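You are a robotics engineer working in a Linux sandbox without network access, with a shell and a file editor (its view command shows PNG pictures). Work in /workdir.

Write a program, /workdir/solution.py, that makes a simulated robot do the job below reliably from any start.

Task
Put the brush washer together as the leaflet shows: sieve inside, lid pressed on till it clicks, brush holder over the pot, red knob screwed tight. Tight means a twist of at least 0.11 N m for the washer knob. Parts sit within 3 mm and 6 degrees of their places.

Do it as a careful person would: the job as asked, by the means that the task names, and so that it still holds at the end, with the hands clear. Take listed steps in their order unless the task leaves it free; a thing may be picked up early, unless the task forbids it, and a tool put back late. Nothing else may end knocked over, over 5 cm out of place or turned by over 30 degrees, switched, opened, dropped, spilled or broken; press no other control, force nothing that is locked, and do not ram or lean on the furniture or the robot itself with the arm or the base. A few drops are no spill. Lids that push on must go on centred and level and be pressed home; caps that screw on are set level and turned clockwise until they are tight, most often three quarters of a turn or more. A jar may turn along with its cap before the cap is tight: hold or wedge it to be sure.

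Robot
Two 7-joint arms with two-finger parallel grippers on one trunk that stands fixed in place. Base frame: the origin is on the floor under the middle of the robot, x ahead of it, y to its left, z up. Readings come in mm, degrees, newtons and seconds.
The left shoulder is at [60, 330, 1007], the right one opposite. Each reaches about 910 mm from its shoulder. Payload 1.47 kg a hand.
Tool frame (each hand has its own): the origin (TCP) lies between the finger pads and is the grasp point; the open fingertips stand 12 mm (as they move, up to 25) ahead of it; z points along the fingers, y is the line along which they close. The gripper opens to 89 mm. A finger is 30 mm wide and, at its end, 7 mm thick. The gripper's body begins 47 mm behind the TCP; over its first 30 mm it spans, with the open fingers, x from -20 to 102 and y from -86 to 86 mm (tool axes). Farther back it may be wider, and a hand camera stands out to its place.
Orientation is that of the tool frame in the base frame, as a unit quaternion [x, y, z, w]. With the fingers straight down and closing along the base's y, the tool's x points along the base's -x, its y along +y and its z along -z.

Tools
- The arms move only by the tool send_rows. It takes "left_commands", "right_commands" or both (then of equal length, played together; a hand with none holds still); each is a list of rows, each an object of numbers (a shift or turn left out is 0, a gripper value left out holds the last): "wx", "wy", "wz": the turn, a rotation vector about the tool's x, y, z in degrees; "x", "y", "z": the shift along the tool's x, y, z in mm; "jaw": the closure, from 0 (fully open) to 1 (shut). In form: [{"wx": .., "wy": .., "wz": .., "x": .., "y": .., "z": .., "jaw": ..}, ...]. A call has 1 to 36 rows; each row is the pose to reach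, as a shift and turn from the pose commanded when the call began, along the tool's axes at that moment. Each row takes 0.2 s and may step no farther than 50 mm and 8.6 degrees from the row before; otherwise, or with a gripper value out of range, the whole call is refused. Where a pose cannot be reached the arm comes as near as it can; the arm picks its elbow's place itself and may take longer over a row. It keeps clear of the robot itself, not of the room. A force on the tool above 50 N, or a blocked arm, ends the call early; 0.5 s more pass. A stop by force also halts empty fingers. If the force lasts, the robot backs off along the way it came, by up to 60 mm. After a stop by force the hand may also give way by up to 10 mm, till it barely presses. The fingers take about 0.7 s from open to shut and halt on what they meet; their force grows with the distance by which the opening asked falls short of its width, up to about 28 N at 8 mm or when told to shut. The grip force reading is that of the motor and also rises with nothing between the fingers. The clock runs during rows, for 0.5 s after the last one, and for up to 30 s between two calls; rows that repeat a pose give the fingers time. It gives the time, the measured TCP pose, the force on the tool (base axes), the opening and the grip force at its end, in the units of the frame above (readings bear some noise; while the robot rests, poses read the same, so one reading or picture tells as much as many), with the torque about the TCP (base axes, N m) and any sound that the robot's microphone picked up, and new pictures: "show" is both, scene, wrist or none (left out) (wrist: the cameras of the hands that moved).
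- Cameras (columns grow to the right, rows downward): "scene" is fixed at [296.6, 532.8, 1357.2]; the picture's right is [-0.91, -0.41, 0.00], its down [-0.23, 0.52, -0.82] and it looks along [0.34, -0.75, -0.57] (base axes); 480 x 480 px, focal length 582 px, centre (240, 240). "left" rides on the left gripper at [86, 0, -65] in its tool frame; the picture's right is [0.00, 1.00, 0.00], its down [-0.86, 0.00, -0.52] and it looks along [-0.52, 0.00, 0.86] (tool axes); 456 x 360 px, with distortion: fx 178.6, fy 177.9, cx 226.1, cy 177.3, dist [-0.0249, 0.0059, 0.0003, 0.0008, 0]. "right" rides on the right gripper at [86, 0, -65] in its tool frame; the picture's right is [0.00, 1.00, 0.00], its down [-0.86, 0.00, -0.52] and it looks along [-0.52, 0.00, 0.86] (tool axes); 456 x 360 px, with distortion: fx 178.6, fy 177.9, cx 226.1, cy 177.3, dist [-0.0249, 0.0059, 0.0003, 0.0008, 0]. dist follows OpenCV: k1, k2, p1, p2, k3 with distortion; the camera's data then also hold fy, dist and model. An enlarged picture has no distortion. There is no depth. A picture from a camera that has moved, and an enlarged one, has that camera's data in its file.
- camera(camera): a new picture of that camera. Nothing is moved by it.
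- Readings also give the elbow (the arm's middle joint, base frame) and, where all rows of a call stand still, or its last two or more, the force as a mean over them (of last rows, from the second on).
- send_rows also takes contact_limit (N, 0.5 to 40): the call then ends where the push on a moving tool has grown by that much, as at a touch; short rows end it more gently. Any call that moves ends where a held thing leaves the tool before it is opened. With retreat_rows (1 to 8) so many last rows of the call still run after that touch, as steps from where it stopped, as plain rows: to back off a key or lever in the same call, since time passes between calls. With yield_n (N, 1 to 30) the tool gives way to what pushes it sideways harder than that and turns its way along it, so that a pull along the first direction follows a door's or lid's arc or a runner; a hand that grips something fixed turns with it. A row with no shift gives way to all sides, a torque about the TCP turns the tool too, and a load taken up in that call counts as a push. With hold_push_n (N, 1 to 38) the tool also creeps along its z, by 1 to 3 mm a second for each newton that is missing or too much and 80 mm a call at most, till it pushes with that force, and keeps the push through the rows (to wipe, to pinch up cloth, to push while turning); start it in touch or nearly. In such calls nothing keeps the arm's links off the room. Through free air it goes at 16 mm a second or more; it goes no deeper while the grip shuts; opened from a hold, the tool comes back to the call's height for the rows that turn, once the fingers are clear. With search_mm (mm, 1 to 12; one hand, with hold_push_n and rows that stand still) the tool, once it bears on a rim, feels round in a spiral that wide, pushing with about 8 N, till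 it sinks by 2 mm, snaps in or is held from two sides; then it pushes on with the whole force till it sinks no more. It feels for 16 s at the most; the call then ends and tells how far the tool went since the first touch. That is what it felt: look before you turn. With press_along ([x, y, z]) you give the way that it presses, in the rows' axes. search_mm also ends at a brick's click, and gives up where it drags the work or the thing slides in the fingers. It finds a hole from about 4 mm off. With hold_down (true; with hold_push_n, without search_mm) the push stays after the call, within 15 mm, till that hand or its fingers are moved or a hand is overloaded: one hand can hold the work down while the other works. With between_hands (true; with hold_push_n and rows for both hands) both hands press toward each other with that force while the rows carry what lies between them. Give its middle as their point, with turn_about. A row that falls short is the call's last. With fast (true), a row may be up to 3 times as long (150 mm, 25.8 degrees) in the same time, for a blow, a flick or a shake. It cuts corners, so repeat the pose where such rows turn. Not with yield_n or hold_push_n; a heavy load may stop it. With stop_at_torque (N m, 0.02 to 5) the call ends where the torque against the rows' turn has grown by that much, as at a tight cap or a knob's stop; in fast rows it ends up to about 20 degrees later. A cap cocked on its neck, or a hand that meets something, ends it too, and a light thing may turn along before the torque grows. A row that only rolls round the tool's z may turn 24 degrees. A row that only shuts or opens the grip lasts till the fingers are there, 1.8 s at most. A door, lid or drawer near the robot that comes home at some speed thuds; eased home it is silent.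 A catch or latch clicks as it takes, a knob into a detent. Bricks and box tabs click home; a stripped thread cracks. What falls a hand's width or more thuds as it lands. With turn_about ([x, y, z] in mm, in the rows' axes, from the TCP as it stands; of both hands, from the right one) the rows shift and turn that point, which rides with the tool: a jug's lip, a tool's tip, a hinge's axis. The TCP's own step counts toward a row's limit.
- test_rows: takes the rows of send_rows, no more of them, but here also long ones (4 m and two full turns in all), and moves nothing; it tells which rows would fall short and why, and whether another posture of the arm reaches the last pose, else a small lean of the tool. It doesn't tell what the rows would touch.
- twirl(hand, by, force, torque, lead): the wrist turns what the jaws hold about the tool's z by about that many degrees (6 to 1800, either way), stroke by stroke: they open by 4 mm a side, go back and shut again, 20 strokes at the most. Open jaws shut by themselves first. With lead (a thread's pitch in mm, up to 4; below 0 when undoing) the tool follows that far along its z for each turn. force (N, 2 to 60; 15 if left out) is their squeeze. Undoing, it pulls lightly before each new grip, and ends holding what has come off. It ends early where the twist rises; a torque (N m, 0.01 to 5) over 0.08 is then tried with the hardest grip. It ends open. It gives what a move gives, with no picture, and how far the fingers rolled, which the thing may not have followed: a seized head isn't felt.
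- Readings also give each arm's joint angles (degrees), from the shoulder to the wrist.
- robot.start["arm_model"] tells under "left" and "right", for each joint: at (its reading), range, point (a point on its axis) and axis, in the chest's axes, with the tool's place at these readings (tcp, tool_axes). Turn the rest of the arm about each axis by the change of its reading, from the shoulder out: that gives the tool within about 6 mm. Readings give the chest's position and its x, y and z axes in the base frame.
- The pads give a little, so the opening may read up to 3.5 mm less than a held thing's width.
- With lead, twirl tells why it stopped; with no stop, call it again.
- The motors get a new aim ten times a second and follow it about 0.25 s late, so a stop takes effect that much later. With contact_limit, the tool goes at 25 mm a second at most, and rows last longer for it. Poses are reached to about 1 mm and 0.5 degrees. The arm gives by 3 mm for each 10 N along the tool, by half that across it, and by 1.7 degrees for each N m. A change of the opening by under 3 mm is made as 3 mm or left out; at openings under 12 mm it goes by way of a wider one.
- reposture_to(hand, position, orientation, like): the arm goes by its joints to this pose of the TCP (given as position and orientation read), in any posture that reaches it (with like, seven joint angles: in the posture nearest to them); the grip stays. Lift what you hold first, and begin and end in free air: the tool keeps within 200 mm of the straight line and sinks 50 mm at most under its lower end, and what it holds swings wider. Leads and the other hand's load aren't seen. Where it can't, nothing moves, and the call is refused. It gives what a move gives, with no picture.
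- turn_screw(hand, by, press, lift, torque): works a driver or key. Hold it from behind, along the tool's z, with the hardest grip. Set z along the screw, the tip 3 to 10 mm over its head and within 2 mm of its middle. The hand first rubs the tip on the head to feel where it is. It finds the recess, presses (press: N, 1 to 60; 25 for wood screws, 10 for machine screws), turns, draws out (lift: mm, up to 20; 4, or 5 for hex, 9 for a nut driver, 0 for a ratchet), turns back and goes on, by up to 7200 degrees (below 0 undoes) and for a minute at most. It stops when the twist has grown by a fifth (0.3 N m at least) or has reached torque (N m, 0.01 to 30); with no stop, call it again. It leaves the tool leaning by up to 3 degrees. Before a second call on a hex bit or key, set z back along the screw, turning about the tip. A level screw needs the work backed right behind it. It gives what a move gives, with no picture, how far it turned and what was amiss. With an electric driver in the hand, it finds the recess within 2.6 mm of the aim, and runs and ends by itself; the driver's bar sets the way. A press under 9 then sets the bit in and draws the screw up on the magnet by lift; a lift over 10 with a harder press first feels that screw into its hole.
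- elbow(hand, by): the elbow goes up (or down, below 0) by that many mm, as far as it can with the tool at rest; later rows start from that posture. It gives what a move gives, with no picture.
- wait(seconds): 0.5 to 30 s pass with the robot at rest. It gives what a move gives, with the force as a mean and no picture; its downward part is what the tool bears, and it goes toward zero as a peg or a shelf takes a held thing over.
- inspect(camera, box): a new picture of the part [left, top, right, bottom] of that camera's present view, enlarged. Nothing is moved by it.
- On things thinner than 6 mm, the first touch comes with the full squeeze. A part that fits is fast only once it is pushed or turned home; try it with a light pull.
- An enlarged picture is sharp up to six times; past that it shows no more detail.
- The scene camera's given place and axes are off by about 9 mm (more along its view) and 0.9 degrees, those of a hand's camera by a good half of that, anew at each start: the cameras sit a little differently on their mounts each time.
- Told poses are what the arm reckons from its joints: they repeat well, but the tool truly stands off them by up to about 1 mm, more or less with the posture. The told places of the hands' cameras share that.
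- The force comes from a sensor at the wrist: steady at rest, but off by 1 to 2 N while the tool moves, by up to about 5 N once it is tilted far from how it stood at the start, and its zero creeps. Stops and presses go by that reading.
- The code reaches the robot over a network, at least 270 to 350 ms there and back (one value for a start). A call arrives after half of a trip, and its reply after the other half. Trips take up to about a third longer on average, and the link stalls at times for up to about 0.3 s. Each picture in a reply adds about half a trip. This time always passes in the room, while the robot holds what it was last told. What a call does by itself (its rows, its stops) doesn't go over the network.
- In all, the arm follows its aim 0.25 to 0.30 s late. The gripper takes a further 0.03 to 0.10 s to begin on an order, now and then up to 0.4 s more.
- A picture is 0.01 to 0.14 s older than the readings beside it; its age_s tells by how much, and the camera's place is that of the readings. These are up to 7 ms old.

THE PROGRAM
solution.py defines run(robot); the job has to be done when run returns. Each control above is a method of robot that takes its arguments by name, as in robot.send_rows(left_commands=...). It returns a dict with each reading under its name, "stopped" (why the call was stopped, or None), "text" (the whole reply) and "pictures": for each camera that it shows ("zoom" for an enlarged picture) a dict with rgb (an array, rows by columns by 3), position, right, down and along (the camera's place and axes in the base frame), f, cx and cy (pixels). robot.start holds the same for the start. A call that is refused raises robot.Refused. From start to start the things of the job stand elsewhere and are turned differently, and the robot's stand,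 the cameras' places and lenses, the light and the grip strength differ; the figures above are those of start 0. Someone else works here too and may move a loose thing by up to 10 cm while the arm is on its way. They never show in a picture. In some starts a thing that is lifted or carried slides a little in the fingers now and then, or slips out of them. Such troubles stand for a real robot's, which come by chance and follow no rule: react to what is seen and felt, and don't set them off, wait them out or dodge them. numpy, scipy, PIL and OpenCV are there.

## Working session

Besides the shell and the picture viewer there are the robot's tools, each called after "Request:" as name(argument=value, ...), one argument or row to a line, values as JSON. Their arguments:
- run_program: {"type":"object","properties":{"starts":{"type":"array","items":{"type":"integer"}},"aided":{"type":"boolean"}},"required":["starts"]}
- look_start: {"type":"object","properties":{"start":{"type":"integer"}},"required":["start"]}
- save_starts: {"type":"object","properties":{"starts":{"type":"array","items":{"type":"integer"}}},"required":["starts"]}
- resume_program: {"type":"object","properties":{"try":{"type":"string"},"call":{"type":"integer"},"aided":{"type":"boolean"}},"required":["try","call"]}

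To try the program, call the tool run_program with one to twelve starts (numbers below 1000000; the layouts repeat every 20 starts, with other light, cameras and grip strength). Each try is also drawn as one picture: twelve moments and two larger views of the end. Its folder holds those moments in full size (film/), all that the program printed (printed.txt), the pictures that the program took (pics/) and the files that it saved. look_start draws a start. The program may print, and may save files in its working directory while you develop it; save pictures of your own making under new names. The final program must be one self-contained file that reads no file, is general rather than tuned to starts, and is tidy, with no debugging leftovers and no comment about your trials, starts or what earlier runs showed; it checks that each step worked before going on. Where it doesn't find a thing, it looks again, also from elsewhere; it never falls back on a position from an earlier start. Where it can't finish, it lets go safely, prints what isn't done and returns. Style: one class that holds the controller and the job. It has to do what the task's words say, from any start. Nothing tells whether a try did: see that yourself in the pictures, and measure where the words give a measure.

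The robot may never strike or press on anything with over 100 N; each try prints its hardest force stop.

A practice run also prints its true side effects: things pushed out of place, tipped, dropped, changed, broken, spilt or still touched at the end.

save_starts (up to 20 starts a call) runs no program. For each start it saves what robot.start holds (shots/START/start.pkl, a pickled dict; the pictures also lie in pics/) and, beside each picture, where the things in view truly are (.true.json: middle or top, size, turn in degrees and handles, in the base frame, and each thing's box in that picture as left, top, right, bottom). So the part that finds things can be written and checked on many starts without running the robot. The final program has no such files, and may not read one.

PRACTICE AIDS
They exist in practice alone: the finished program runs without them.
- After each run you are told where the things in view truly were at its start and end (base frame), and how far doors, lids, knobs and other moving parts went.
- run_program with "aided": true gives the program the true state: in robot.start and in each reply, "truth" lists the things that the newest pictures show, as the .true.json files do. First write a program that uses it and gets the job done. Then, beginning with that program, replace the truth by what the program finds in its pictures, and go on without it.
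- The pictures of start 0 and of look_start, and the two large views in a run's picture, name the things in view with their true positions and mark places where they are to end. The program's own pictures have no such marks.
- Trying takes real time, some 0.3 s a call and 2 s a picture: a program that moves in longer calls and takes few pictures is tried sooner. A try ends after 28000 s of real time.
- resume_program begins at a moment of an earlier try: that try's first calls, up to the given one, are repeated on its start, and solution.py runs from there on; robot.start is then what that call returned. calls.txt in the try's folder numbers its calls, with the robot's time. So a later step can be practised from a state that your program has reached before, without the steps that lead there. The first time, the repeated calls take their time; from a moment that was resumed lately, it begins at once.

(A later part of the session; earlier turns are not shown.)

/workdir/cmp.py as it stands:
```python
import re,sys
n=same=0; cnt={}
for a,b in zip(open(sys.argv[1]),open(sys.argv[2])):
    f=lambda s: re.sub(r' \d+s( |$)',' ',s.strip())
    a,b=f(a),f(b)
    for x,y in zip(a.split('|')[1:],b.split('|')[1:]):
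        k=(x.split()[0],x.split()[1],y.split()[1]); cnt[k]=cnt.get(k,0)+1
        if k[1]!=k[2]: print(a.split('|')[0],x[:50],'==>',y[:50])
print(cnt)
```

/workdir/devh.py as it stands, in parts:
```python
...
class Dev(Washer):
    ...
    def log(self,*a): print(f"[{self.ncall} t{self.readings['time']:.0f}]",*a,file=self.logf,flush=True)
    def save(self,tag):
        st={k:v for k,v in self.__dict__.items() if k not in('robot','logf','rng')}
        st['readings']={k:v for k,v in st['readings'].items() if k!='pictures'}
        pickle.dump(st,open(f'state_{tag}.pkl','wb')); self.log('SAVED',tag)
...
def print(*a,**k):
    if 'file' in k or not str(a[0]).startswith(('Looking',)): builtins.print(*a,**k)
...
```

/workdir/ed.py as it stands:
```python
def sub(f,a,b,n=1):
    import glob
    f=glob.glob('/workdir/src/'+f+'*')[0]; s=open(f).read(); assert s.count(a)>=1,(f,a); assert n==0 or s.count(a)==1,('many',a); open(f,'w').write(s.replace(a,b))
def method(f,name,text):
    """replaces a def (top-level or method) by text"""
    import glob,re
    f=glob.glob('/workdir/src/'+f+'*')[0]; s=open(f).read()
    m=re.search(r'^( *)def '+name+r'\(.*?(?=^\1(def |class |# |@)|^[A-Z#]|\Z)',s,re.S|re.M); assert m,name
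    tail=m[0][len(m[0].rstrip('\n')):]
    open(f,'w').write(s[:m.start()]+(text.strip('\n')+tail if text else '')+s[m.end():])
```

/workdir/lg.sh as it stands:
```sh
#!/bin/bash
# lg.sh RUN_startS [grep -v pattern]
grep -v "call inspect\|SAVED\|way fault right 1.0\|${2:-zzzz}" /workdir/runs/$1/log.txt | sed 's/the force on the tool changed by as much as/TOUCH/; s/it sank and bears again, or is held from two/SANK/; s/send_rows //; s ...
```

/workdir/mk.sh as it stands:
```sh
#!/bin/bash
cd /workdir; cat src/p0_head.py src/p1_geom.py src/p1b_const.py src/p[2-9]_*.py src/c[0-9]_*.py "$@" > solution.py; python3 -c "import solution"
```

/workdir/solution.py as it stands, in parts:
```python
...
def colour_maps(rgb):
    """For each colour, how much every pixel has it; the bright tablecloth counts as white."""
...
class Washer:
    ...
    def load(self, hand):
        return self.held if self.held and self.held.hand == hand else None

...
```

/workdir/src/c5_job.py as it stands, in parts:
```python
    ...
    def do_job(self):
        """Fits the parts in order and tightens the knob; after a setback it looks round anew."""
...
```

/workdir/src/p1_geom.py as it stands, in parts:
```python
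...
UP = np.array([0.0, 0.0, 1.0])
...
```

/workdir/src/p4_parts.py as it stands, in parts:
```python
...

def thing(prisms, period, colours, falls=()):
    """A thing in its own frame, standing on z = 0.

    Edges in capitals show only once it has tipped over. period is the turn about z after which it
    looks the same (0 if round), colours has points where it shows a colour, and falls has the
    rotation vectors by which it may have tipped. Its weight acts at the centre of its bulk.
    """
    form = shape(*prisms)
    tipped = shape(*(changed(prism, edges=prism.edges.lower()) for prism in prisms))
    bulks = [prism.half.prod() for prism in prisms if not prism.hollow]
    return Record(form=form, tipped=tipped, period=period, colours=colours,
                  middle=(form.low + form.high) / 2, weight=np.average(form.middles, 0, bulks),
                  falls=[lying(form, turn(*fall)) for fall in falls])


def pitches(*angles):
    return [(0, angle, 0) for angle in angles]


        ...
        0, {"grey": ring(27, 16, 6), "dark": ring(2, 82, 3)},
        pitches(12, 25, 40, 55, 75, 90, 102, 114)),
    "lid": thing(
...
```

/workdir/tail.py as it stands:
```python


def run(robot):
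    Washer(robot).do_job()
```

```bash
cd /workdir && for i in $(seq 56); do pgrep -f t_rec2 >/dev/null || break; sleep 10; done; wc -l /tmp/*_o.txt; python3 cmp.py /tmp/old_o.txt /tmp/new_o.txt
```

```text
  478 /tmp/new_o.txt
  480 /tmp/old_o.txt
  958 total
024_s100/rec468_post   post NONE true 90 ==>  post BAD s0.48 r0.27 e170 l86/90 at [ 749.3 -128.
024_s104/rec358_post   post NONE true 90 ==>  post BAD s0.57 r0.29 e1077 l82/90 at [ 612.3 -213
031_s121/rec131_post   post NONE true 98 ==>  post BAD s0.63 r0.50 e79 l92/98 at [519.3  47.8 7
031_s121/rec330_post   post BAD s0.76 r0.32 e318 l108/98 at [307.3 207.4 ==>  post NONE true 98
{('post', 'ok', 'ok'): 110, ('holder', 'ok', 'ok'): 17, ('lid', 'ok', 'ok'): 20, ('holder', 'BAD', 'BAD'): 5, ('post', 'NONE', 'NONE'): 256, ('post', 'BAD', 'BAD'): 45, ('post', 'NONE', 'BAD'): 3, ('post', 'BAD', 'NONE'): 1, ('holder', 'NONE', 'NONE'): 35}
```

```bash
cd /workdir && for i in $(seq 56); do pgrep -f t_rec2 >/dev/null || break; sleep 10; done; wc -l /tmp/*_o.txt; python3 cmp.py /tmp/old_o.txt /tmp/new_o.txt
```

```text
  555 /tmp/new_o.txt
  557 /tmp/old_o.txt
 1112 total
024_s100/rec468_post   post NONE true 90 ==>  post BAD s0.48 r0.27 e170 l86/90 at [ 749.3 -128.
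024_s104/rec358_post   post NONE true 90 ==>  post BAD s0.57 r0.29 e1077 l82/90 at [ 612.3 -213
031_s121/rec131_post   post NONE true 98 ==>  post BAD s0.63 r0.50 e79 l92/98 at [519.3  47.8 7
031_s121/rec330_post   post BAD s0.76 r0.32 e318 l108/98 at [307.3 207.4 ==>  post NONE true 98
030_s118/rec306_holder   holder NONE true 0 ==>  holder BAD s0.59 r0.45 e893 l96/0 at [ 560.3 -154
{('post', 'ok', 'ok'): 110, ('holder', 'ok', 'ok'): 56, ('lid', 'ok', 'ok'): 20, ('holder', 'BAD', 'BAD'): 6, ('post', 'NONE', 'NONE'): 256, ('post', 'BAD', 'BAD'): 45, ('post', 'NONE', 'BAD'): 3, ('post', 'BAD', 'NONE'): 1, ('holder', 'NONE', 'NONE'): 71, ('holder', 'NONE', 'BAD'): 1}
```

```bash
cd /workdir && pkill -f t_rec2; cp keep/src_ctx9_a/p4_parts.py src/p4_parts.py && python3 - <<'E'
from ed import *
sub('p4_','def thing(prisms, period, colours, falls=()):','def thing(prisms, period, colours, falls=(), weight=None):')
sub('p4_','''    rotation vectors by which it may have tipped.
    """''','''    rotation vectors by which it may have tipped. weight is where it balances, if off its middle.
    """''')
sub('p4_','''    return Record(form=form, tipped=tipped, period=period, colours=colours,
                  middle=(form.low + form.high) / 2,
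''','''    centre = (form.low + form.high) / 2
    return Record(form=form, tipped=tipped, period=period, colours=colours,
                  middle=centre, weight=weight or centre,
''')
sub('p4_','pitches(12, 25, 40, 55, 75, 90, 102, 114)),','pitches(12, 25, 40, 55, 75, 90, 102, 114), weight=(0, 0, 10)),')
E
./mk.sh tail.py; diff keep/sol_ctx9_a.py solution.py; awk 'length>100' solution.py | wc -l; python3 t_rec2.py sieve 'runs/052_*/rec0[14]*_sieve.pkl' 'runs/052_*/rec051_sieve.pkl'; cp solution.py keep/sol_ctx10_a.py; cp -r src keep/src_ctx10_a; md5sum solution.py
```

```text
413c413
< def thing(prisms, period, colours, falls=()):
---
> def thing(prisms, period, colours, falls=(), weight=None):
418c418
<     rotation vectors by which it may have tipped.
---
>     rotation vectors by which it may have tipped. weight is where it balances, if off its middle.
421a422
>     centre = (form.low + form.high) / 2
423c424
<                   middle=(form.low + form.high) / 2,
---
>                   middle=centre, weight=weight or centre,
452c453
<         pitches(12, 25, 40, 55, 75, 90, 102, 114)),
---
>         pitches(12, 25, 40, 55, 75, 90, 102, 114), weight=(0, 0, 10)),
1269c1270
<         sides = (points - middle(name, pose)) @ ring(1, 0).T > -2
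---
>         sides = (points - apply(pose, THINGS[name].weight)) @ ring(1, 0).T > -2
0
052_s1003/rec019_sieve | sieve ok s0.77 r0.77 e2 l90/90 8s
052_s1003/rec046_sieve | sieve ok s0.76 r0.75 e1 l90/90 8s
052_s1003/rec051_sieve | sieve ok s0.80 r0.78 e1 l90/90 4s
dc5063ecd03f106d5c9dd055966eb85e  solution.py
```

```bash
cd /workdir && cat > e14.py <<'E'
RESUME='/workdir/runs/051_start1003/state_before_sieve.pkl'
class Short(Dev):
    def withdraw(self):
        super().withdraw(); self.nset=getattr(self,'nset',0)+1
        if self.nset>=5: raise KeyboardInterrupt
def run(robot):
    w=Short(robot)
    w.astray.add('sieve'); w.last_place['sieve']=np.array([500.,-200,900])
    try: w.do_job()
    except KeyboardInterrupt: w.log('GAVE UP')
    except Exception: traceback.print_exc(); w.log('CRASH',traceback.format_exc())
    w.log('END',w.fitted,w.tight)
E
./mk.sh devh.py e14.py
```

```text
(no output)
```

Request:
resume_program(
  try="050_start1003",
  call=30,
  aided=true,
)

```text
start 1003: the program ran to its end; ended at 730 s after 267 calls; force stops 0; side effects: none; picture: runs/054_start1003/film.png
truly, at the start (base frame, mm): brush washer pot middle [487.0, -266.0, 789.0], turned -81.0 degrees; washer sieve middle [508.0, 49.0, 800.0], turned -87.0 degrees; washer post middle [506.0, 137.0, 839.0], turned -87.0 degrees; brush holder middle [404.0, 98.0, 762.0], turned 89.0 degrees; splash lid middle [440.0, -58.0, 770.0], turned -87.0 degrees; washer knob middle [535.0, -62.0, 763.0], turned -87.0 degrees; washer parts board middle [471.0, 36.0, 765.0], turned -87.0 degrees; brush washer leaflet middle [711.0, -247.0, 883.0], turned -90.0 degrees; wide 26 mm flat paintbrush middle [644.0, 130.0, 756.0], turned 87.0 degrees
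truly, at the end (base frame, mm): brush washer pot middle [487.0, -266.0, 789.0], turned -81.0 degrees; washer sieve middle [483.0, -251.0, 803.0], turned -128.0 degrees; washer post middle [495.0, -318.0, 841.0], turned 99.0 degrees; brush holder middle [481.0, -269.0, 903.0], turned -81.0 degrees; splash lid middle [484.0, -250.0, 832.0], turned 39.0 degrees; washer knob middle [495.0, -318.0, 917.0], turned 173.0 degrees; jar lid middle [660.0, 625.0, 809.0], turned -16.0 degrees; ochre paint jar middle [660.0, 625.0, 781.0], turned -16.0 degrees
Done: the washer is put together.
```

```bash
cd /workdir && ./mk.sh tail.py; md5sum solution.py; python3 sm.py 054; W=170 ./lg.sh 054_start1003 | head -40
```

```text
dc5063ecd03f106d5c9dd055966eb85e  solution.py
054_start1003
   [73 t193] held 0.77 [-0.6, -0.1, 7.2, 0.3, -0.4, -0.0]
   [99 t247] SETBACK the post has slipped
   [163 t374] held 0.86 [0.5, -0.2, 2.9, -0.2, 3.5, 0.2]
   [195 t433] held 0.60 [1.0, -0.1, -2.8, -0.1, 3.2, 0.0]
   [277 t730] END ['sieve', 'lid', 'post', 'holder', 'knob'] True
[19 t63] recognise sieve f1 score 0.79 rank 0.78 419.2,-172.2,790.1 y123.1 l90.1 ERR [ 0.1 -0.7 0.06] yaw -0.0 tilt 90 7s
[19 t63] survey board 470.1,34.6,750.0 y-87.5 l0.0 | pot 486.2,-266.1,750.0 y-80.5 l0.0 | post 505.9,136.0,756.1 y-88.4 l0.3 | sieve 419.2,-172.2,790.2 y123.1 l90.1 | lid
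[24 t87] measure sieve f2 score 0.00 n0 483.6,-250.4,759.2 y-80.5 l0.0 moved [0. 0. 0. 0. 0. 0.] ERR [ 87.57 -116.36 13.2 ] yaw 0.0 tilt 90
[24 t87] recognise sieve f3 score 0.82 rank 0.80 419.5,-170.7,789.9 y-162.7 l89.4 ERR [0.37 0.72 0.42] yaw -0.0 tilt 90 4s
[24 t87] plan sieve left cost 82 take 377.2,-100.0,795.1 y-44.3 l137.6 put 479.6,-251.0,841.6 y-170.5 l130.0 0.6s
[25 t94] call reposture_to right F [0.1, 0.1, 0.1] at 426.6,-151.8,909.3 y150.3 l179.7 gap 88.3
[30 t103] measure sieve f4 score 0.68 n456 419.2,-170.6,790.6 y-146.6 l90.0 moved [-0.3 0.1 0.3 0.3 -1.7 0.1] ERR [0.02 0.81 0.61] yaw -0.0 tilt 90
[30 t103] pin sieve f5 score 0.69 n455 419.1,-170.7,790.2 y121.5 l90.0 moved [-0.1 -0.2 -0. -0. -0. 0. ] ERR [-0.11 0.64 0.16] yaw -0.0 tilt 90
[30 t103] plan sieve left cost 82 take 376.5,-100.2,794.1 y-45.9 l137.7 put 479.6,-251.0,841.6 y-170.5 l130.0 0.6s
[36 t114] held f6 score 0.73 n225 moved [ 0.4 0.6 0.5 -0.2 -0.2 0.3] ERR [ 0.2 -0.13 -0.51] yaw -0.0 tilt 90
[40 t127] call reposture_to left F [-0.3, 0.6, -0.1] at 450.1,-194.6,1056.1 y-170.2 l129.9 gap 13.7 h 213.6
[43 t128] held f7 score 0.80 n380 moved [-1.5 -0.3 1.6 0.1 -1.9 -0.1] ERR [-0.18 -0.6 2.71] yaw -0.0 tilt 2
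[43 t128] pin pot f8 score 0.88 n465 486.1,-267.0,750.6 y-81.0 l0.2 moved [-0.1 -0.8 0.6 -0. 0.2 -0.6] ERR [-0.81 -0.97 0.61] yaw -0.0 tilt 0
[50 t151] call left TOUCH F [0.4, 0.6, 0.9] at 479.9,-252.2,842.4 y-171.4 l132.3 gap 13.7 h -0.2
[50 t151] INSERT sieve True h -0.8 [-0.66 -0.44 -0.8 0.05 0.23 -0.46]
[56 t158] pin pot f9 score 0.90 n766 486.5,-266.1,750.0 y-81.2 l0.1 moved [ 0.4 0.8 -0. 0. 0.1 -0.2] ERR [-0.43 -0.14 -0.02] yaw -0.2 tilt 0
[56 t158] pin sieve f10 score 0.73 n150 482.5,-251.5,759.4 y-171.1 l0.1 moved [-1.5 -1.2 0.2 0.1 0. 0.1] ERR [-0.48 -0.63 0.43] yaw -0.0 tilt 0
[56 t158] ASSEMBLY sieve True [1.97 0.23 0.12]
[56 t158] plan lid right cost 6 take 439.5,-56.7,792.1 y165.0 l179.9 put 484.0,-250.3,853.5 y-66.2 l180.0 0.2s
[61 t171] measure lid f11 score 0.87 n479 439.4,-56.3,756.1 y-0.0 l0.2 moved [-0.1 0.3 0. -0. -0.1 0. ] ERR [ 0.38 -0.33 0.58] yaw -0.0 tilt 0
[61 t171] pin lid f12 score 0.87 n479 439.3,-56.3,756.0 y-0.0 l0.1 moved [-0. 0. 0. -0. -0.1 0. ] ERR [ 0.32 -0.32 0.54] yaw 0.0 tilt 0
[61 t171] plan lid right cost 6 take 439.3,-56.3,792.1 y165.0 l179.9 put 484.0,-250.3,853.5 y-66.2 l180.0 0.2s
[67 t181] held f13 score 0.81 n207 moved [-0.4 -0.1 -0.3 0. -0.3 -0. ] ERR [ 0.22 -0.02 -0.55] yaw 0.0 tilt 0
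[73 t193] held f14 score 0.77 n600 moved [-0.6 -0.1 7.2 0.3 -0.4 -0. ] ERR [ 0.63 -0.22 -0.08] yaw -0.0 tilt 0
[73 t193] pin pot f15 score 0.79 n349 487.3,-266.1,750.0 y-80.7 l0.0 moved [ 0.8 0. -0. -0. -0. 0.5] ERR [ 0.3 -0.11 -0. ] yaw 0.3 tilt 0
[77 t205] call right TOUCH F [0.0, -0.2, 0.7] at 484.9,-250.9,862.6 y-65.5 l179.5 gap 51.1 h 1.3
[77 t205] INSERT lid True h 1.3 [-0.04 -0.19 1.32 0.07 0.08 0.17]
[78 t209] call right ['push 12'] F [-3.7, -0.2, 10.0] at 485.2,-250.8,862.3 y-65.3 l179.7 gap 51.1 h 1.0
[79 t213] call right {'heard': 'snap'} ['push 24'] F [-10.7, -3.0, 23.1] at 484.9,-251.1,854.4 y-65.5 l179.6 gap 51.1 h -6.9
[80 t216] call right ['push 1'] F [0.4, -0.3, 0.2] at 484.8,-251.1,854.5 y-65.5 l179.6 gap 51.1 h -6.8
[80 t216] SNAP lid True h -6.8 [-0.09 -0.31 -6.78 0.16 0.02 0.17]
[86 t223] pin pot f16 score 0.97 n459 487.4,-266.2,750.0 y-81.0 l0.0 moved [ 0.2 0.3 0. 0. -0. -0.3] ERR [ 0.38 -0.19 0.04] yaw 0.0 tilt 0
[86 t223] pin lid f17 score 0.86 n471 484.4,-250.1,817.8 y114.0 l0.2 moved [-0.4 0.3 0.3 0.2 -0.1 -0. ] ERR [ 0.41 -0.13 0.27] yaw 0.0 tilt 0
[86 t223] ASSEMBLY lid True [0.52 0.27 0.22]
[86 t223] plan post right cost 2 take 506.2,136.6,884.4 y1.6 l179.7 put 495.9,-319.6,886.2 y-81.0 l180.0 0.1s
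[90 t230] measure post f18 score 0.88 n273 507.2,137.0,756.2 y-87.4 l0.1 moved [ 1.4 1.1 0. 0.3 -0.1 1. ] ERR [ 1.33 -0.03 0.16] yaw -0.4 tilt 0
[90 t230] pin post f19 score 0.87 n273 507.1,137.0,755.8 y-87.2 l0.1 moved [-0.2 0.1 0.1 0.1 0.1 0.1] ERR [ 1.21 -0.06 -0.21] yaw -0.2 tilt 0
[90 t230] plan post right cost 1 take 507.3,136.9,884.0 y2.8 l179.9 put 495.9,-319.6,886.2 y-81.0 l180.0 0.0s
[97 t243] call right TOUCH F [0.6, 0.0, 0.8] at 507.9,137.6,931.0 y2.9 l179.5 gap 5.5 h 44.0
[99 t247] SETBACK the post has slipped joints [40.8, 37.8, 9.3, 59.6, -5.6, 82.6, 46.0] [31.3, -43.9, -38.9, 128.4, -25.9, 88.8, -117.9]
```

```bash
cd /workdir && ./mk.sh tail.py && md5sum solution.py keep/sol_ctx10_a.py && tail -5 solution.py && ls runs | grep -c 'start101[0-9]$'
```

```text
dc5063ecd03f106d5c9dd055966eb85e  solution.py
dc5063ecd03f106d5c9dd055966eb85e  keep/sol_ctx10_a.py
        self.finish()


def run(robot):
    Washer(robot).do_job()
0
```

Request:
run_program(
  starts=[1010,1011,1012,1013,1014,1015,1016,1017,1018,1019],
)

```text
start 1010: the program ran to its end; ended at 590 s after 231 calls; force stops 0; side effects: none; picture: runs/055_start1010/film.png
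truly, at the start (base frame, mm): brush washer pot middle [532.0, -174.0, 789.0], turned -57.0 degrees; washer sieve middle [578.0, 142.0, 800.0], turned -90.0 degrees; washer post middle [580.0, 230.0, 839.0], turned -90.0 degrees; brush holder middle [482.0, 235.0, 762.0], turned -61.0 degrees; splash lid middle [446.0, 72.0, 770.0], turned -113.0 degrees; washer knob middle [618.0, -13.0, 763.0], turned -20.0 degrees; washer parts board middle [540.0, 130.0, 765.0], turned -90.0 degrees; wide 26 mm flat paintbrush middle [694.0, 230.0, 756.0], turned 87.0 degrees; brush washer leaflet middle [769.0, -155.0, 883.0], turned -89.0 degrees; 6 mm round paintbrush middle [743.0, 255.0, 754.0], turned 89.0 degrees
truly, at the end (base frame, mm): brush washer pot middle [531.0, -173.0, 789.0], turned -57.0 degrees; washer sieve middle [523.0, -160.0, 803.0], turned -13.0 degrees; washer post middle [560.0, -218.0, 841.0], turned -147.0 degrees; brush holder middle [527.0, -178.0, 903.0], turned -57.0 degrees; splash lid middle [523.0, -160.0, 832.0], turned -121.0 degrees; washer knob middle [560.0, -217.0, 917.0], turned -85.0 degrees
Done: the washer is put together.

start 1011: the program ran to its end; ended at 639 s after 247 calls; force stops 0; side effects: none; picture: runs/055_start1011/film.png
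truly, at the start (base frame, mm): brush washer pot middle [529.0, -176.0, 789.0], turned -179.0 degrees; washer sieve middle [578.0, 142.0, 800.0], turned -90.0 degrees; washer post middle [580.0, 230.0, 839.0], turned -90.0 degrees; brush holder middle [476.0, 190.0, 762.0], turned -90.0 degrees; splash lid middle [475.0, 28.0, 770.0], turned 107.0 degrees; washer knob middle [579.0, 8.0, 763.0], turned 25.0 degrees; jar lid middle [710.0, 725.0, 809.0], turned -16.0 degrees; ochre paint jar middle [710.0, 725.0, 781.0], turned -16.0 degrees; brush washer leaflet middle [773.0, -166.0, 883.0], turned -92.0 degrees
truly, at the end (base frame, mm): brush washer pot middle [531.0, -188.0, 789.0], turned 175.0 degrees; washer sieve middle [547.0, -189.0, 803.0], turned -124.0 degrees; washer post middle [478.0, -184.0, 841.0], turned 175.0 degrees; brush holder middle [530.0, -182.0, 903.0], turned 175.0 degrees; splash lid middle [547.0, -189.0, 832.0], turned 76.0 degrees; washer knob middle [479.0, -185.0, 917.0], turned 141.0 degrees
truly, parts that move: water mister trigger turns from 0 (shut) to 20 (open) degrees: -0 at the start, -0 to -0 on the way, -0 at the end
Looking again: the sieve is not where it was.
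Done: the washer is put together.

start 1012: the program ran to its end; ended at 611 s after 247 calls; force stops 0; side effects: none; picture: runs/055_start1012/film.png
truly, at the start (base frame, mm): brush washer pot middle [521.0, -210.0, 789.0], turned 32.0 degrees; washer sieve middle [578.0, 92.0, 800.0], turned -90.0 degrees; washer post middle [580.0, 180.0, 839.0], turned -90.0 degrees; brush holder middle [468.0, 202.0, 762.0], turned 116.0 degrees; splash lid middle [465.0, -31.0, 770.0], turned 70.0 degrees; washer knob middle [595.0, -37.0, 763.0], turned 135.0 degrees; washer parts board middle [540.0, 80.0, 765.0], turned -90.0 degrees
truly, at the end (base frame, mm): brush washer pot middle [522.0, -211.0, 789.0], turned 32.0 degrees; washer sieve middle [508.0, -218.0, 803.0], turned 152.0 degrees; washer post middle [567.0, -182.0, 841.0], turned -149.0 degrees; brush holder middle [527.0, -214.0, 903.0], turned 32.0 degrees; splash lid middle [508.0, -219.0, 832.0], turned 42.0 degrees; washer knob middle [566.0, -183.0, 917.0], turned -7.0 degrees
Looking again: the fingers missed the knob.
Done: the washer is put together.

start 1013: the program ran to its end; ended at 622 s after 248 calls; force stops 0; side effects: none; picture: runs/055_start1013/film.png
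truly, at the start (base frame, mm): brush washer pot middle [558.0, -219.0, 789.0], turned 70.0 degrees; washer sieve middle [633.0, 89.0, 800.0], turned -89.0 degrees; washer post middle [633.0, 177.0, 839.0], turned -89.0 degrees; brush holder middle [530.0, 136.0, 762.0], turned -89.0 degrees; splash lid middle [561.0, -16.0, 770.0], turned -89.0 degrees; washer knob middle [647.0, 19.0, 763.0], turned 105.0 degrees; washer parts board middle [595.0, 76.0, 765.0], turned -89.0 degrees; wide 26 mm flat paintbrush middle [744.0, 180.0, 756.0], turned 87.0 degrees
truly, at the end (base frame, mm): brush washer pot middle [559.0, -220.0, 789.0], turned 70.0 degrees; washer sieve middle [552.0, -234.0, 803.0], turned -177.0 degrees; washer post middle [577.0, -169.0, 841.0], turned -20.0 degrees; brush holder middle [565.0, -220.0, 903.0], turned 70.0 degrees; splash lid middle [553.0, -235.0, 832.0], turned -111.0 degrees; washer knob middle [576.0, -170.0, 917.0], turned 25.0 degrees
truly, parts that move: water mister trigger turns from 0 (shut) to 20 (open) degrees: -0 at the start, -0 to -0 on the way, -0 at the end
Looking again: the sieve is not where it was.
Done: the washer is put together.

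start 1014: the program ran to its end; ended at 661 s after 257 calls; force stops 0; side effects: none; picture: runs/055_start1014/film.png
truly, at the start (base frame, mm): brush washer pot middle [518.0, -162.0, 789.0], turned 102.0 degrees; washer sieve middle [524.0, 115.0, 800.0], turned -86.0 degrees; washer post middle [520.0, 203.0, 839.0], turned -86.0 degrees; brush holder middle [419.0, 156.0, 762.0], turned -86.0 degrees; splash lid middle [459.0, 6.0, 770.0], turned -86.0 degrees; washer knob middle [567.0, 17.0, 763.0], turned -162.0 degrees; brush washer leaflet middle [721.0, -130.0, 883.0], turned -87.0 degrees; washer parts board middle [487.0, 100.0, 765.0], turned -86.0 degrees; wide 26 mm flat paintbrush middle [644.0, 230.0, 756.0], turned 87.0 degrees
truly, at the end (base frame, mm): brush washer pot middle [518.0, -162.0, 789.0], turned 102.0 degrees; washer sieve middle [520.0, -177.0, 803.0], turned -130.0 degrees; washer post middle [507.0, -110.0, 841.0], turned -168.0 degrees; brush holder middle [524.0, -159.0, 903.0], turned 102.0 degrees; splash lid middle [521.0, -178.0, 832.0], turned -106.0 degrees; washer knob middle [507.0, -111.0, 917.0], turned 144.0 degrees
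Looking again: the fingers missed the knob.
Done: the washer is put together.

start 1015: the program ran to its end; ended at 604 s after 229 calls; force stops 0; side effects: none; picture: runs/055_start1015/film.png
truly, at the start (base frame, mm): brush washer pot middle [625.0, -274.0, 789.0], turned -60.0 degrees; washer sieve middle [678.0, 42.0, 800.0], turned -90.0 degrees; washer post middle [680.0, 130.0, 839.0], turned -90.0 degrees; brush holder middle [567.0, 138.0, 762.0], turned -170.0 degrees; splash lid middle [552.0, 10.0, 770.0], turned 29.0 degrees; washer knob middle [714.0, 157.0, 763.0], turned -12.0 degrees
truly, at the end (base frame, mm): brush washer pot middle [625.0, -274.0, 789.0], turned -60.0 degrees; washer sieve middle [618.0, -260.0, 803.0], turned -150.0 degrees; washer post middle [652.0, -320.0, 841.0], turned -151.0 degrees; brush holder middle [621.0, -279.0, 903.0], turned -60.0 degrees; splash lid middle [617.0, -260.0, 832.0], turned -18.0 degrees; washer knob middle [652.0, -319.0, 917.0], turned -57.0 degrees
truly, parts that move: water mister trigger turns from 0 (shut) to 20 (open) degrees: -0 at the start, -0 to -0 on the way, -0 at the end
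Done: the washer is put together.

start 1016: the program ran to its end; ended at 570 s after 227 calls; force stops 0; side effects: none; picture: runs/055_start1016/film.png
truly, at the start (base frame, mm): brush washer pot middle [467.0, -106.0, 789.0], turned 8.0 degrees; washer sieve middle [528.0, 142.0, 800.0], turned -90.0 degrees; washer post middle [530.0, 230.0, 839.0], turned -90.0 degrees; brush holder middle [406.0, 198.0, 762.0], turned 142.0 degrees; splash lid middle [455.0, 38.0, 770.0], turned -90.0 degrees; washer knob middle [554.0, 5.0, 763.0], turned -81.0 degrees; washer parts board middle [490.0, 130.0, 765.0], turned -90.0 degrees; brush washer leaflet middle [714.0, -159.0, 883.0], turned -90.0 degrees; wide 26 mm flat paintbrush middle [644.0, 230.0, 756.0], turned 87.0 degrees; 6 mm round paintbrush middle [693.0, 255.0, 754.0], turned 89.0 degrees
truly, at the end (base frame, mm): brush washer pot middle [467.0, -106.0, 789.0], turned 8.0 degrees; washer sieve middle [452.0, -108.0, 803.0], turned 128.0 degrees; washer post middle [519.0, -98.0, 841.0], turned 8.0 degrees; brush holder middle [469.0, -112.0, 903.0], turned 9.0 degrees; splash lid middle [451.0, -109.0, 832.0], turned -106.0 degrees; washer knob middle [518.0, -99.0, 917.0], turned -109.0 degrees
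truly, parts that move: water mister trigger turns from 0 (shut) to 20 (open) degrees: -0 at the start, -0 to -0 on the way, -0 at the end
Done: the washer is put together.

start 1017: the program ran to its end; ended at 577 s after 227 calls; force stops 0; side effects: none; picture: runs/055_start1017/film.png
truly, at the start (base frame, mm): brush washer pot middle [638.0, -140.0, 789.0], turned 122.0 degrees; washer sieve middle [674.0, 133.0, 800.0], turned -94.0 degrees; washer post middle [681.0, 220.0, 839.0], turned -94.0 degrees; brush holder middle [539.0, 217.0, 762.0], turned 81.0 degrees; splash lid middle [594.0, 34.0, 770.0], turned -94.0 degrees; washer knob middle [690.0, -6.0, 763.0], turned 67.0 degrees
truly, at the end (base frame, mm): brush washer pot middle [639.0, -140.0, 789.0], turned 122.0 degrees; washer sieve middle [647.0, -153.0, 803.0], turned -32.0 degrees; washer post middle [611.0, -95.0, 841.0], turned -58.0 degrees; brush holder middle [643.0, -135.0, 903.0], turned 122.0 degrees; splash lid middle [647.0, -154.0, 832.0], turned -110.0 degrees; washer knob middle [611.0, -95.0, 917.0], turned 156.0 degrees
truly, parts that move: water mister trigger turns from 0 (shut) to 20 (open) degrees: -0 at the start, -0 to -0 on the way, -0 at the end
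Done: the washer is put together.

start 1018: the program ran to its end; ended at 710 s after 277 calls; force stops 0; side effects: none; picture: runs/055_start1018/film.png
truly, at the start (base frame, mm): brush washer pot middle [578.0, -117.0, 789.0], turned -76.0 degrees; washer sieve middle [628.0, 142.0, 800.0], turned -90.0 degrees; washer post middle [630.0, 230.0, 839.0], turned -90.0 degrees; brush holder middle [497.0, 230.0, 762.0], turned -74.0 degrees; splash lid middle [555.0, 38.0, 770.0], turned -90.0 degrees; washer knob middle [668.0, 7.0, 763.0], turned -90.0 degrees
truly, at the end (base frame, mm): brush washer pot middle [578.0, -117.0, 789.0], turned -76.0 degrees; washer sieve middle [575.0, -101.0, 803.0], turned -46.0 degrees; washer post middle [591.0, -168.0, 841.0], turned -76.0 degrees; brush holder middle [573.0, -120.0, 903.0], turned -75.0 degrees; splash lid middle [574.0, -101.0, 832.0], turned -36.0 degrees; washer knob middle [591.0, -167.0, 917.0], turned -177.0 degrees
Looking again: the lid has slipped.
Done: the washer is put together.

start 1019: the program ran to its end; ended at 873 s after 342 calls; force stops 0; side effects: none; picture: runs/055_start1019/film.png
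truly, at the start (base frame, mm): brush washer pot middle [417.0, -177.0, 789.0], turned -179.0 degrees; washer sieve middle [471.0, 128.0, 800.0], turned -89.0 degrees; washer post middle [471.0, 216.0, 839.0], turned -89.0 degrees; brush holder middle [388.0, 273.0, 760.0], turned 149.0 degrees; splash lid middle [393.0, -3.0, 770.0], turned -130.0 degrees; washer knob middle [376.0, 166.0, 763.0], turned -71.0 degrees; washer parts board middle [433.0, 115.0, 765.0], turned -89.0 degrees; wide 26 mm flat paintbrush middle [594.0, 230.0, 756.0], turned 87.0 degrees; brush washer leaflet middle [658.0, -166.0, 883.0], turned -91.0 degrees; 6 mm round paintbrush middle [643.0, 255.0, 754.0], turned 89.0 degrees; plastic cup middle [734.0, 189.0, 786.0], turned -120.0 degrees; water mister trigger middle [820.0, 60.0, 930.0], turned to -0.0 degrees (shut 0.0, open 20.0); eraser middle [720.0, 320.0, 756.0], turned -20.0 degrees; water mister middle [820.0, 30.0, 862.0], turned -90.0 degrees; pencil middle [663.0, 421.0, 753.0], turned -22.0 degrees
truly, at the end (base frame, mm): brush washer pot middle [417.0, -177.0, 789.0], turned -179.0 degrees; washer sieve middle [433.0, -177.0, 803.0], turned -137.0 degrees; washer post middle [364.0, -178.0, 841.0], turned -89.0 degrees; brush holder middle [415.0, -172.0, 903.0], turned -179.0 degrees; splash lid middle [433.0, -177.0, 832.0], turned -146.0 degrees; washer knob middle [365.0, -178.0, 917.0], turned -116.0 degrees; pencil middle [663.0, 421.0, 753.0], turned -22.0 degrees; plastic plate middle [670.0, 550.0, 756.0], turned -90.0 degrees; wide 26 mm flat paintbrush middle [594.0, 230.0, 756.0], turned 87.0 degrees
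truly, parts that move: water mister trigger turns from 0 (shut) to 20 (open) degrees: -0 at the start, -0 to -0 on the way, -0 at the end
Looking again: the sieve has slipped.
Looking again: the post has slipped.
Looking again: the post has slipped.
Looking again: the fingers missed the knob.
Done: the washer is put together.
```

```bash
cd /workdir && python3 - <<'E'
import numpy as np
# start: pot(x,y,yaw), sieve, post(+yaw), holder(+yaw), lid, knob  (true end values)
D={1010:((531,-173,-57),(523,-160,803),(560,-218,841,-147),(527,-178,903,-57),(523,-160,832),(560,-217,917)),
1011:((531,-188,175),(547,-189,803),(478,-184,841,175),(530,-182,903,175),(547,-189,832),(479,-185,917)),
1012:((522,-211,32),(508,-218,803),(567,-182,841,-149),(527,-214,903,32),(508,-219,832),(566,-183,917)),
1013:((559,-220,70),(552,-234,803),(577,-169,841,-20),(565,-220,903,70),(553,-235,832),(576,-170,917)),
1014:((518,-162,102),(520,-177,803),(507,-110,841,-168),(524,-159,903,102),(521,-178,832),(507,-111,917)),
1015:((625,-274,-60),(618,-260,803),(652,-320,841,-151),(621,-279,903,-60),(617,-260,832),(652,-319,917)),
1016:((467,-106,8),(452,-108,803),(519,-98,841,8),(469,-112,903,9),(451,-109,832),(518,-99,917)),
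1017:((639,-140,122),(647,-153,803),(611,-95,841,-58),(643,-135,903,122),(647,-154,832),(611,-95,917)),
1018:((578,-117,-76),(575,-101,803),(591,-168,841,-76),(573,-120,903,-75),(574,-101,832),(591,-167,917)),
1019:((417,-177,-179),(433,-177,803),(364,-178,841,-89),(415,-172,903,-179),(433,-177,832),(365,-178,917))}
want=[(-16,0,802.8),(54.1,0,841),(3.55,-6.1,903.9),(-16,0,832),(54.1,0,917)]
for s,(p,*r) in D.items():
    a=np.radians(p[2]); R=np.array([[np.cos(a),np.sin(a)],[-np.sin(a),np.cos(a)]])
    e=[np.linalg.norm(np.r_[R@(np.array(q[:2])-p[:2]),q[2]]-w) for q,w in zip(r,want)]
    print(s,'mm off (sieve post holder lid knob)',np.round(e,1),'post yaw',(r[1][3]-p[2]+45)%90-45,'holder yaw',(r[2][3]-p[2]+180)%360-180)
from PIL import Image, ImageDraw
W=Image.new('RGB',(1600,1200))
for k,s in enumerate(D):
    i=Image.open(f'runs/055_start{s}/film.png').convert('RGB').crop((120,600,520,1000)); ImageDraw.Draw(i).text((3,3),str(s),fill=(255,0,0)); W.paste(i,(k%4*400,k//4*400))
W.save('v/a.png')
E
for s in 1012 1014 1019; do echo $s; ls runs/055_start$s/film | tr '\n' ' '; echo; done
```

```text
1010 mm off (sieve post holder lid knob) [0.9 0.6 1.8 0.8 1.4] post yaw 0 holder yaw 0
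1011 mm off (sieve post holder lid knob) [0.4 1.1 2.2 0.4 2.6] post yaw 0 holder yaw 0
1012 mm off (sieve post holder lid knob) [1.6 0.9 1.6 0.6 2. ] post yaw -1 holder yaw 0
1013 mm off (sieve post holder lid knob) [1.9 0.5 1.8 0.5 1.7] post yaw 0 holder yaw 0
1014 mm off (sieve post holder lid knob) [1.5 1.  2.1 0.5 1.9] post yaw 0 holder yaw 0
1015 mm off (sieve post holder lid knob) [1.  0.9 1.5 0.1 1.9] post yaw -1 holder yaw 0
1016 mm off (sieve post holder lid knob) [0.9 1.6 2.6 0.8 2.6] post yaw 0 holder yaw 1
1017 mm off (sieve post holder lid knob) [0.8 1.1 1.7 0.6 1.1] post yaw 0 holder yaw 0
1018 mm off (sieve post holder lid knob) [1.  1.5 2.1 0.5 2.5] post yaw 0 holder yaw 1
1019 mm off (sieve post holder lid knob) [0.3 1.1 2.2 0.3 2.1] post yaw 0 holder yaw 0
1012
00_0s.png 01_32s.png 02_61s.png 03_77s.png 04_105s.png 05_137s.png 06_177s.png 07_225s.png 08_280s.png 09_329s.png 10_504s.png 11_611s.png 
1014
00_0s.png 01_30s.png 02_59s.png 03_80s.png 04_104s.png 05_136s.png 06_173s.png 07_222s.png 08_282s.png 09_361s.png 10_552s.png 11_661s.png 
1019
00_0s.png 01_31s.png 02_75s.png 03_104s.png 04_137s.png 05_174s.png 06_238s.png 07_324s.png 08_411s.png 09_522s.png 10_732s.png 11_873s.png 
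```

View /workdir/v/a.png

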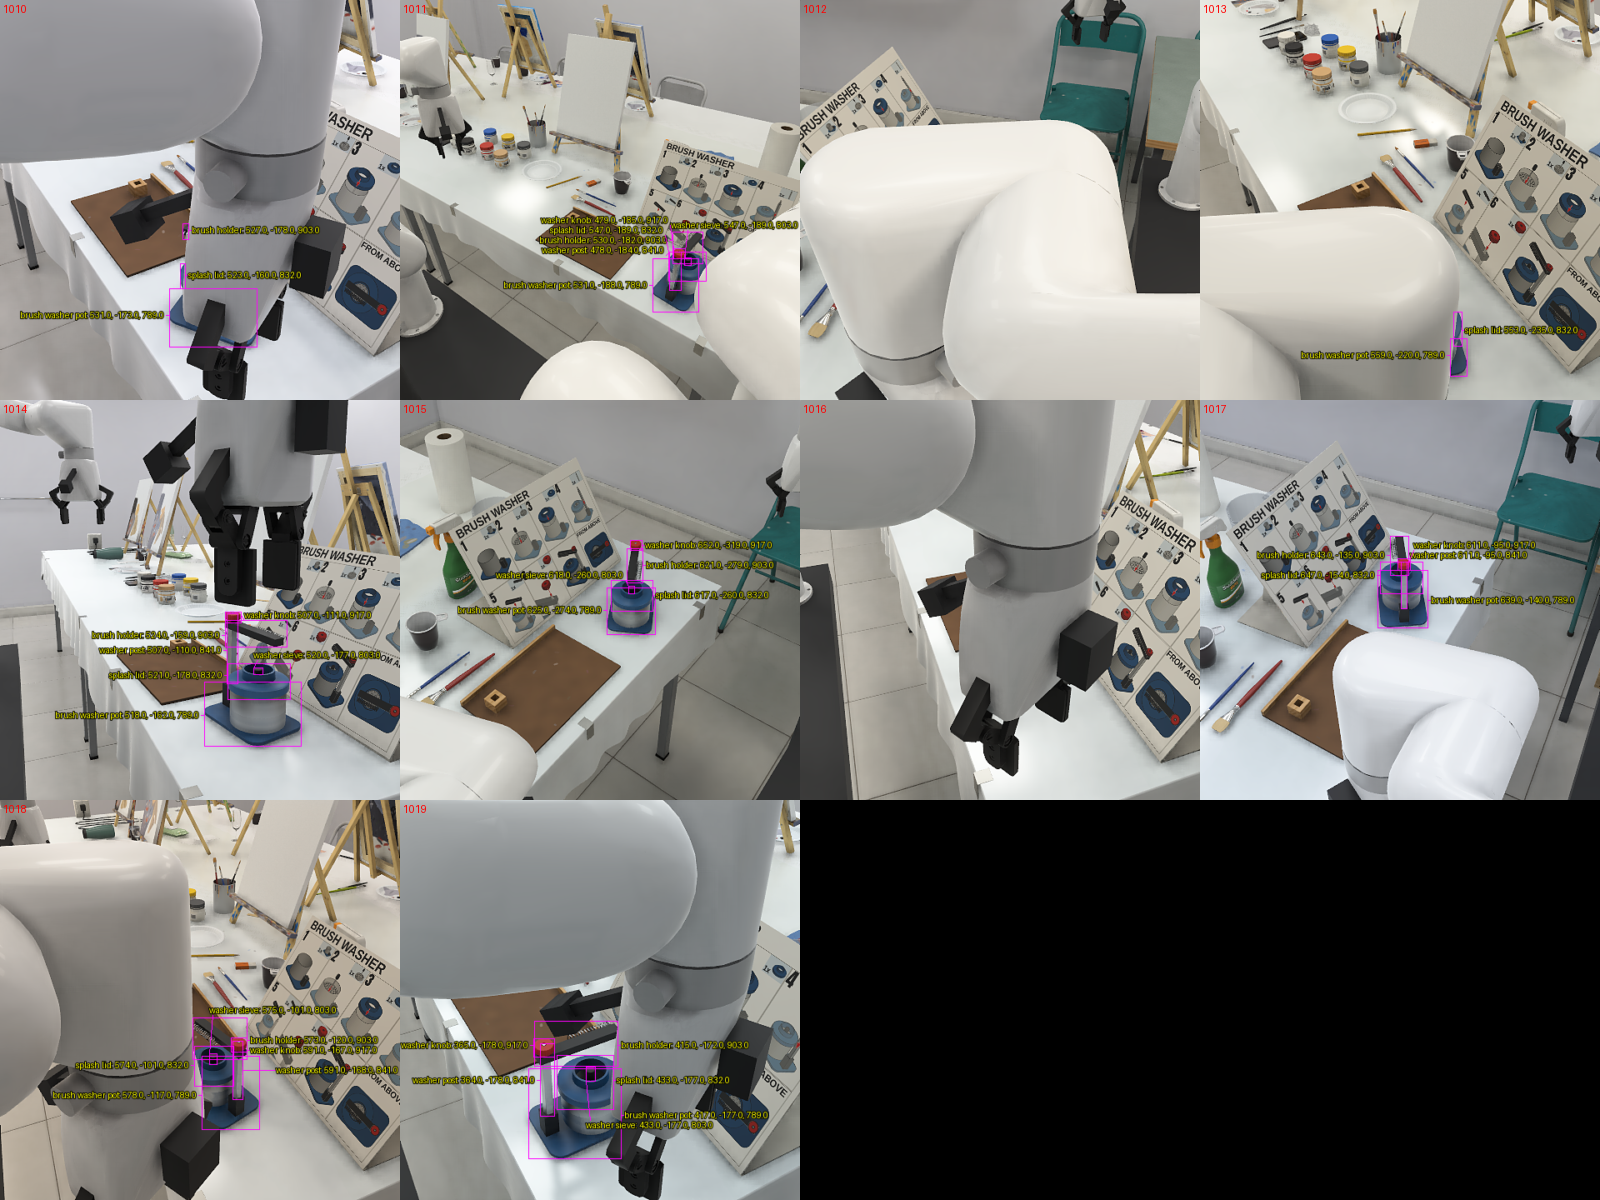

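```bash
cd /workdir && python3 - <<'E'
import glob,json,re
from PIL import Image, ImageDraw
import numpy as np
from solution import *
W=Image.new('RGB',(380*4,300*3))
for row,s in enumerate((1012,1014,1019)):
    d=f'runs/055_start{s}'
    calls=[l.split() for l in open(d+'/calls.txt')]
    ins=[k for k,c in enumerate(calls) if c[3]=='inspect']
    pics=sorted(glob.glob(d+'/pics/*_zoom.png'))
    assert len(ins)==len(pics),(len(ins),len(pics))
    sv=[j for j in range(len(ins)-4) if ins[j+4]==ins[j]+4 and (j==0 or ins[j-1]!=ins[j]-1)]
    j=sv[-1]; e=j
    while ins[e+1]==ins[e]+1: e+=1
    for col,k in enumerate((j-2,j-1,e+3,e+4)):
        im=Image.open(pics[k]).convert('RGB'); J=json.load(open(pics[k][:-3]+'json'))
        red=colour_maps(cv2.GaussianBlur(np.array(im).astype(np.float32),(0,0),.8))['red']>.5
        n,lab,st,cen=cv2.connectedComponentsWithStats(red.astype(np.uint8)); txt=''
        if n>1:
            u=cen[1+np.argmax(st[1:,4])]; r=np.array(J['along'])+(u[0]-J['cx'])/J['f']*np.array(J['right'])+(u[1]-J['cy'])/J['f']*np.array(J['down'])
            txt=str((np.array(J['position'])+r*(765-J['position'][2])/r[2]).round()[:2])
        print(s,'before' if col<2 else 'after',calls[ins[k]][1],'s knob at',txt)
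        im=im.resize((380,300)).rotate(180); ImageDraw.Draw(im).text((3,3),f'{s} t{calls[ins[k]][1]} {txt}',fill=(255,0,255)); W.paste(im,(col*380,row*300))
W.save('v/a.png')
E
```

```text
1012 before 224.9 s knob at [594. -44.]
1012 before 226.6 s knob at [591. -42.]
1012 after 284.0 s knob at [614.  38.]
1012 after 285.9 s knob at [611.  37.]
1014 before 255.5 s knob at [557.  15.]
1014 before 260.3 s knob at [561.  14.]
1014 after 323.3 s knob at [503.  42.]
1014 after 327.7 s knob at [509.  39.]
1019 before 476.4 s knob at [361. 173.]
1019 before 480.9 s knob at [362. 171.]
1019 after 532.4 s knob at [380. 115.]
1019 after 534.4 s knob at [390. 119.]
```

View /workdir/v/a.png

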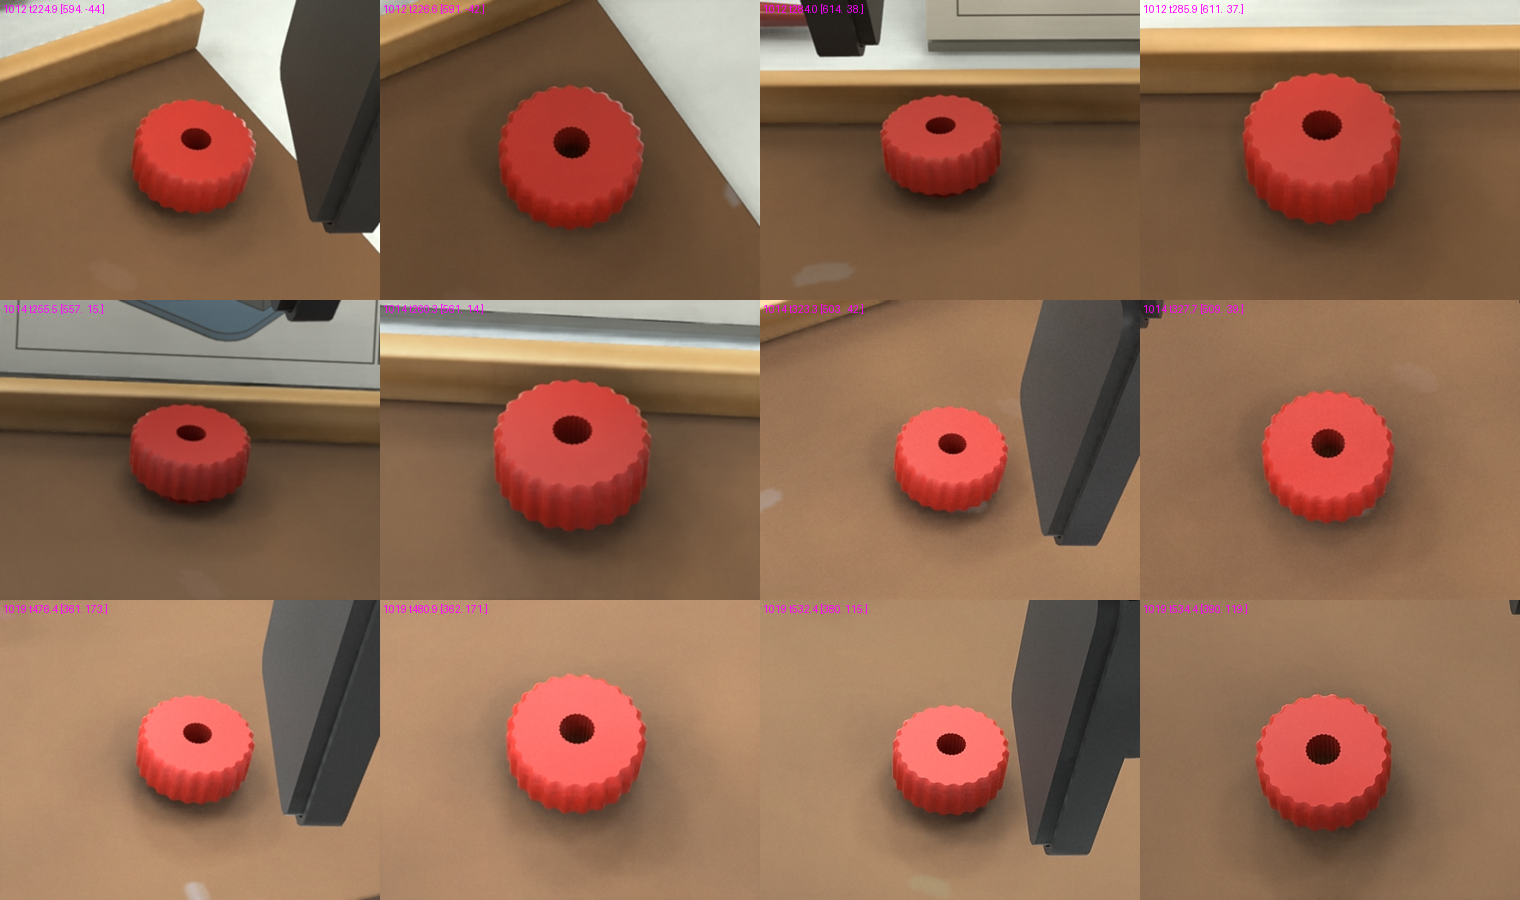

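```bash
cd /workdir && md5sum solution.py runs/055_start1010/solution.py runs/055_start1019/solution.py; grep -n -i "open(\|pickle\|truth\|aided\|import os\|debug\|trial run\|start [0-9]" solution.py; grep -c "^class " solution.py; grep -n "^class \|print(" solution.py; python3 - <<'E'
from PIL import Image, ImageDraw
import glob
fs=sorted(glob.glob('runs/055_start1011/film/*.png'))
W=Image.new('RGB',(300*6,300*2))
for k,f in enumerate(fs):
    i=Image.open(f).convert('RGB'); w=i.width; i=i.crop((int(w*.55),int(w*.48),int(w*.85),int(w*.78))).resize((300,300),Image.BICUBIC); ImageDraw.Draw(i).text((3,3),f.split('/')[-1],fill=(255,0,0)); W.paste(i,(k%6*300,k//6*300))
W.save('v/a.png')
E
awk '{d=$2-p; p=$2; if (d>7 && $2<260) print $0, d}' runs/055_start1011/calls.txt
```

```text
dc5063ecd03f106d5c9dd055966eb85e  solution.py
dc5063ecd03f106d5c9dd055966eb85e  runs/055_start1010/solution.py
dc5063ecd03f106d5c9dd055966eb85e  runs/055_start1019/solution.py
2
803:class Setback(Exception):
807:class Washer:
1860:        print(f"Not done: {', '.join(undone)}." if undone else "Done: the washer is put together.")
1874:                print(f"Looking again: {setback}.")
13 28.9 s send_rows 8.7
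28 71.2 s send_rows 20.3
81 182.7 s send_rows 15.3
```

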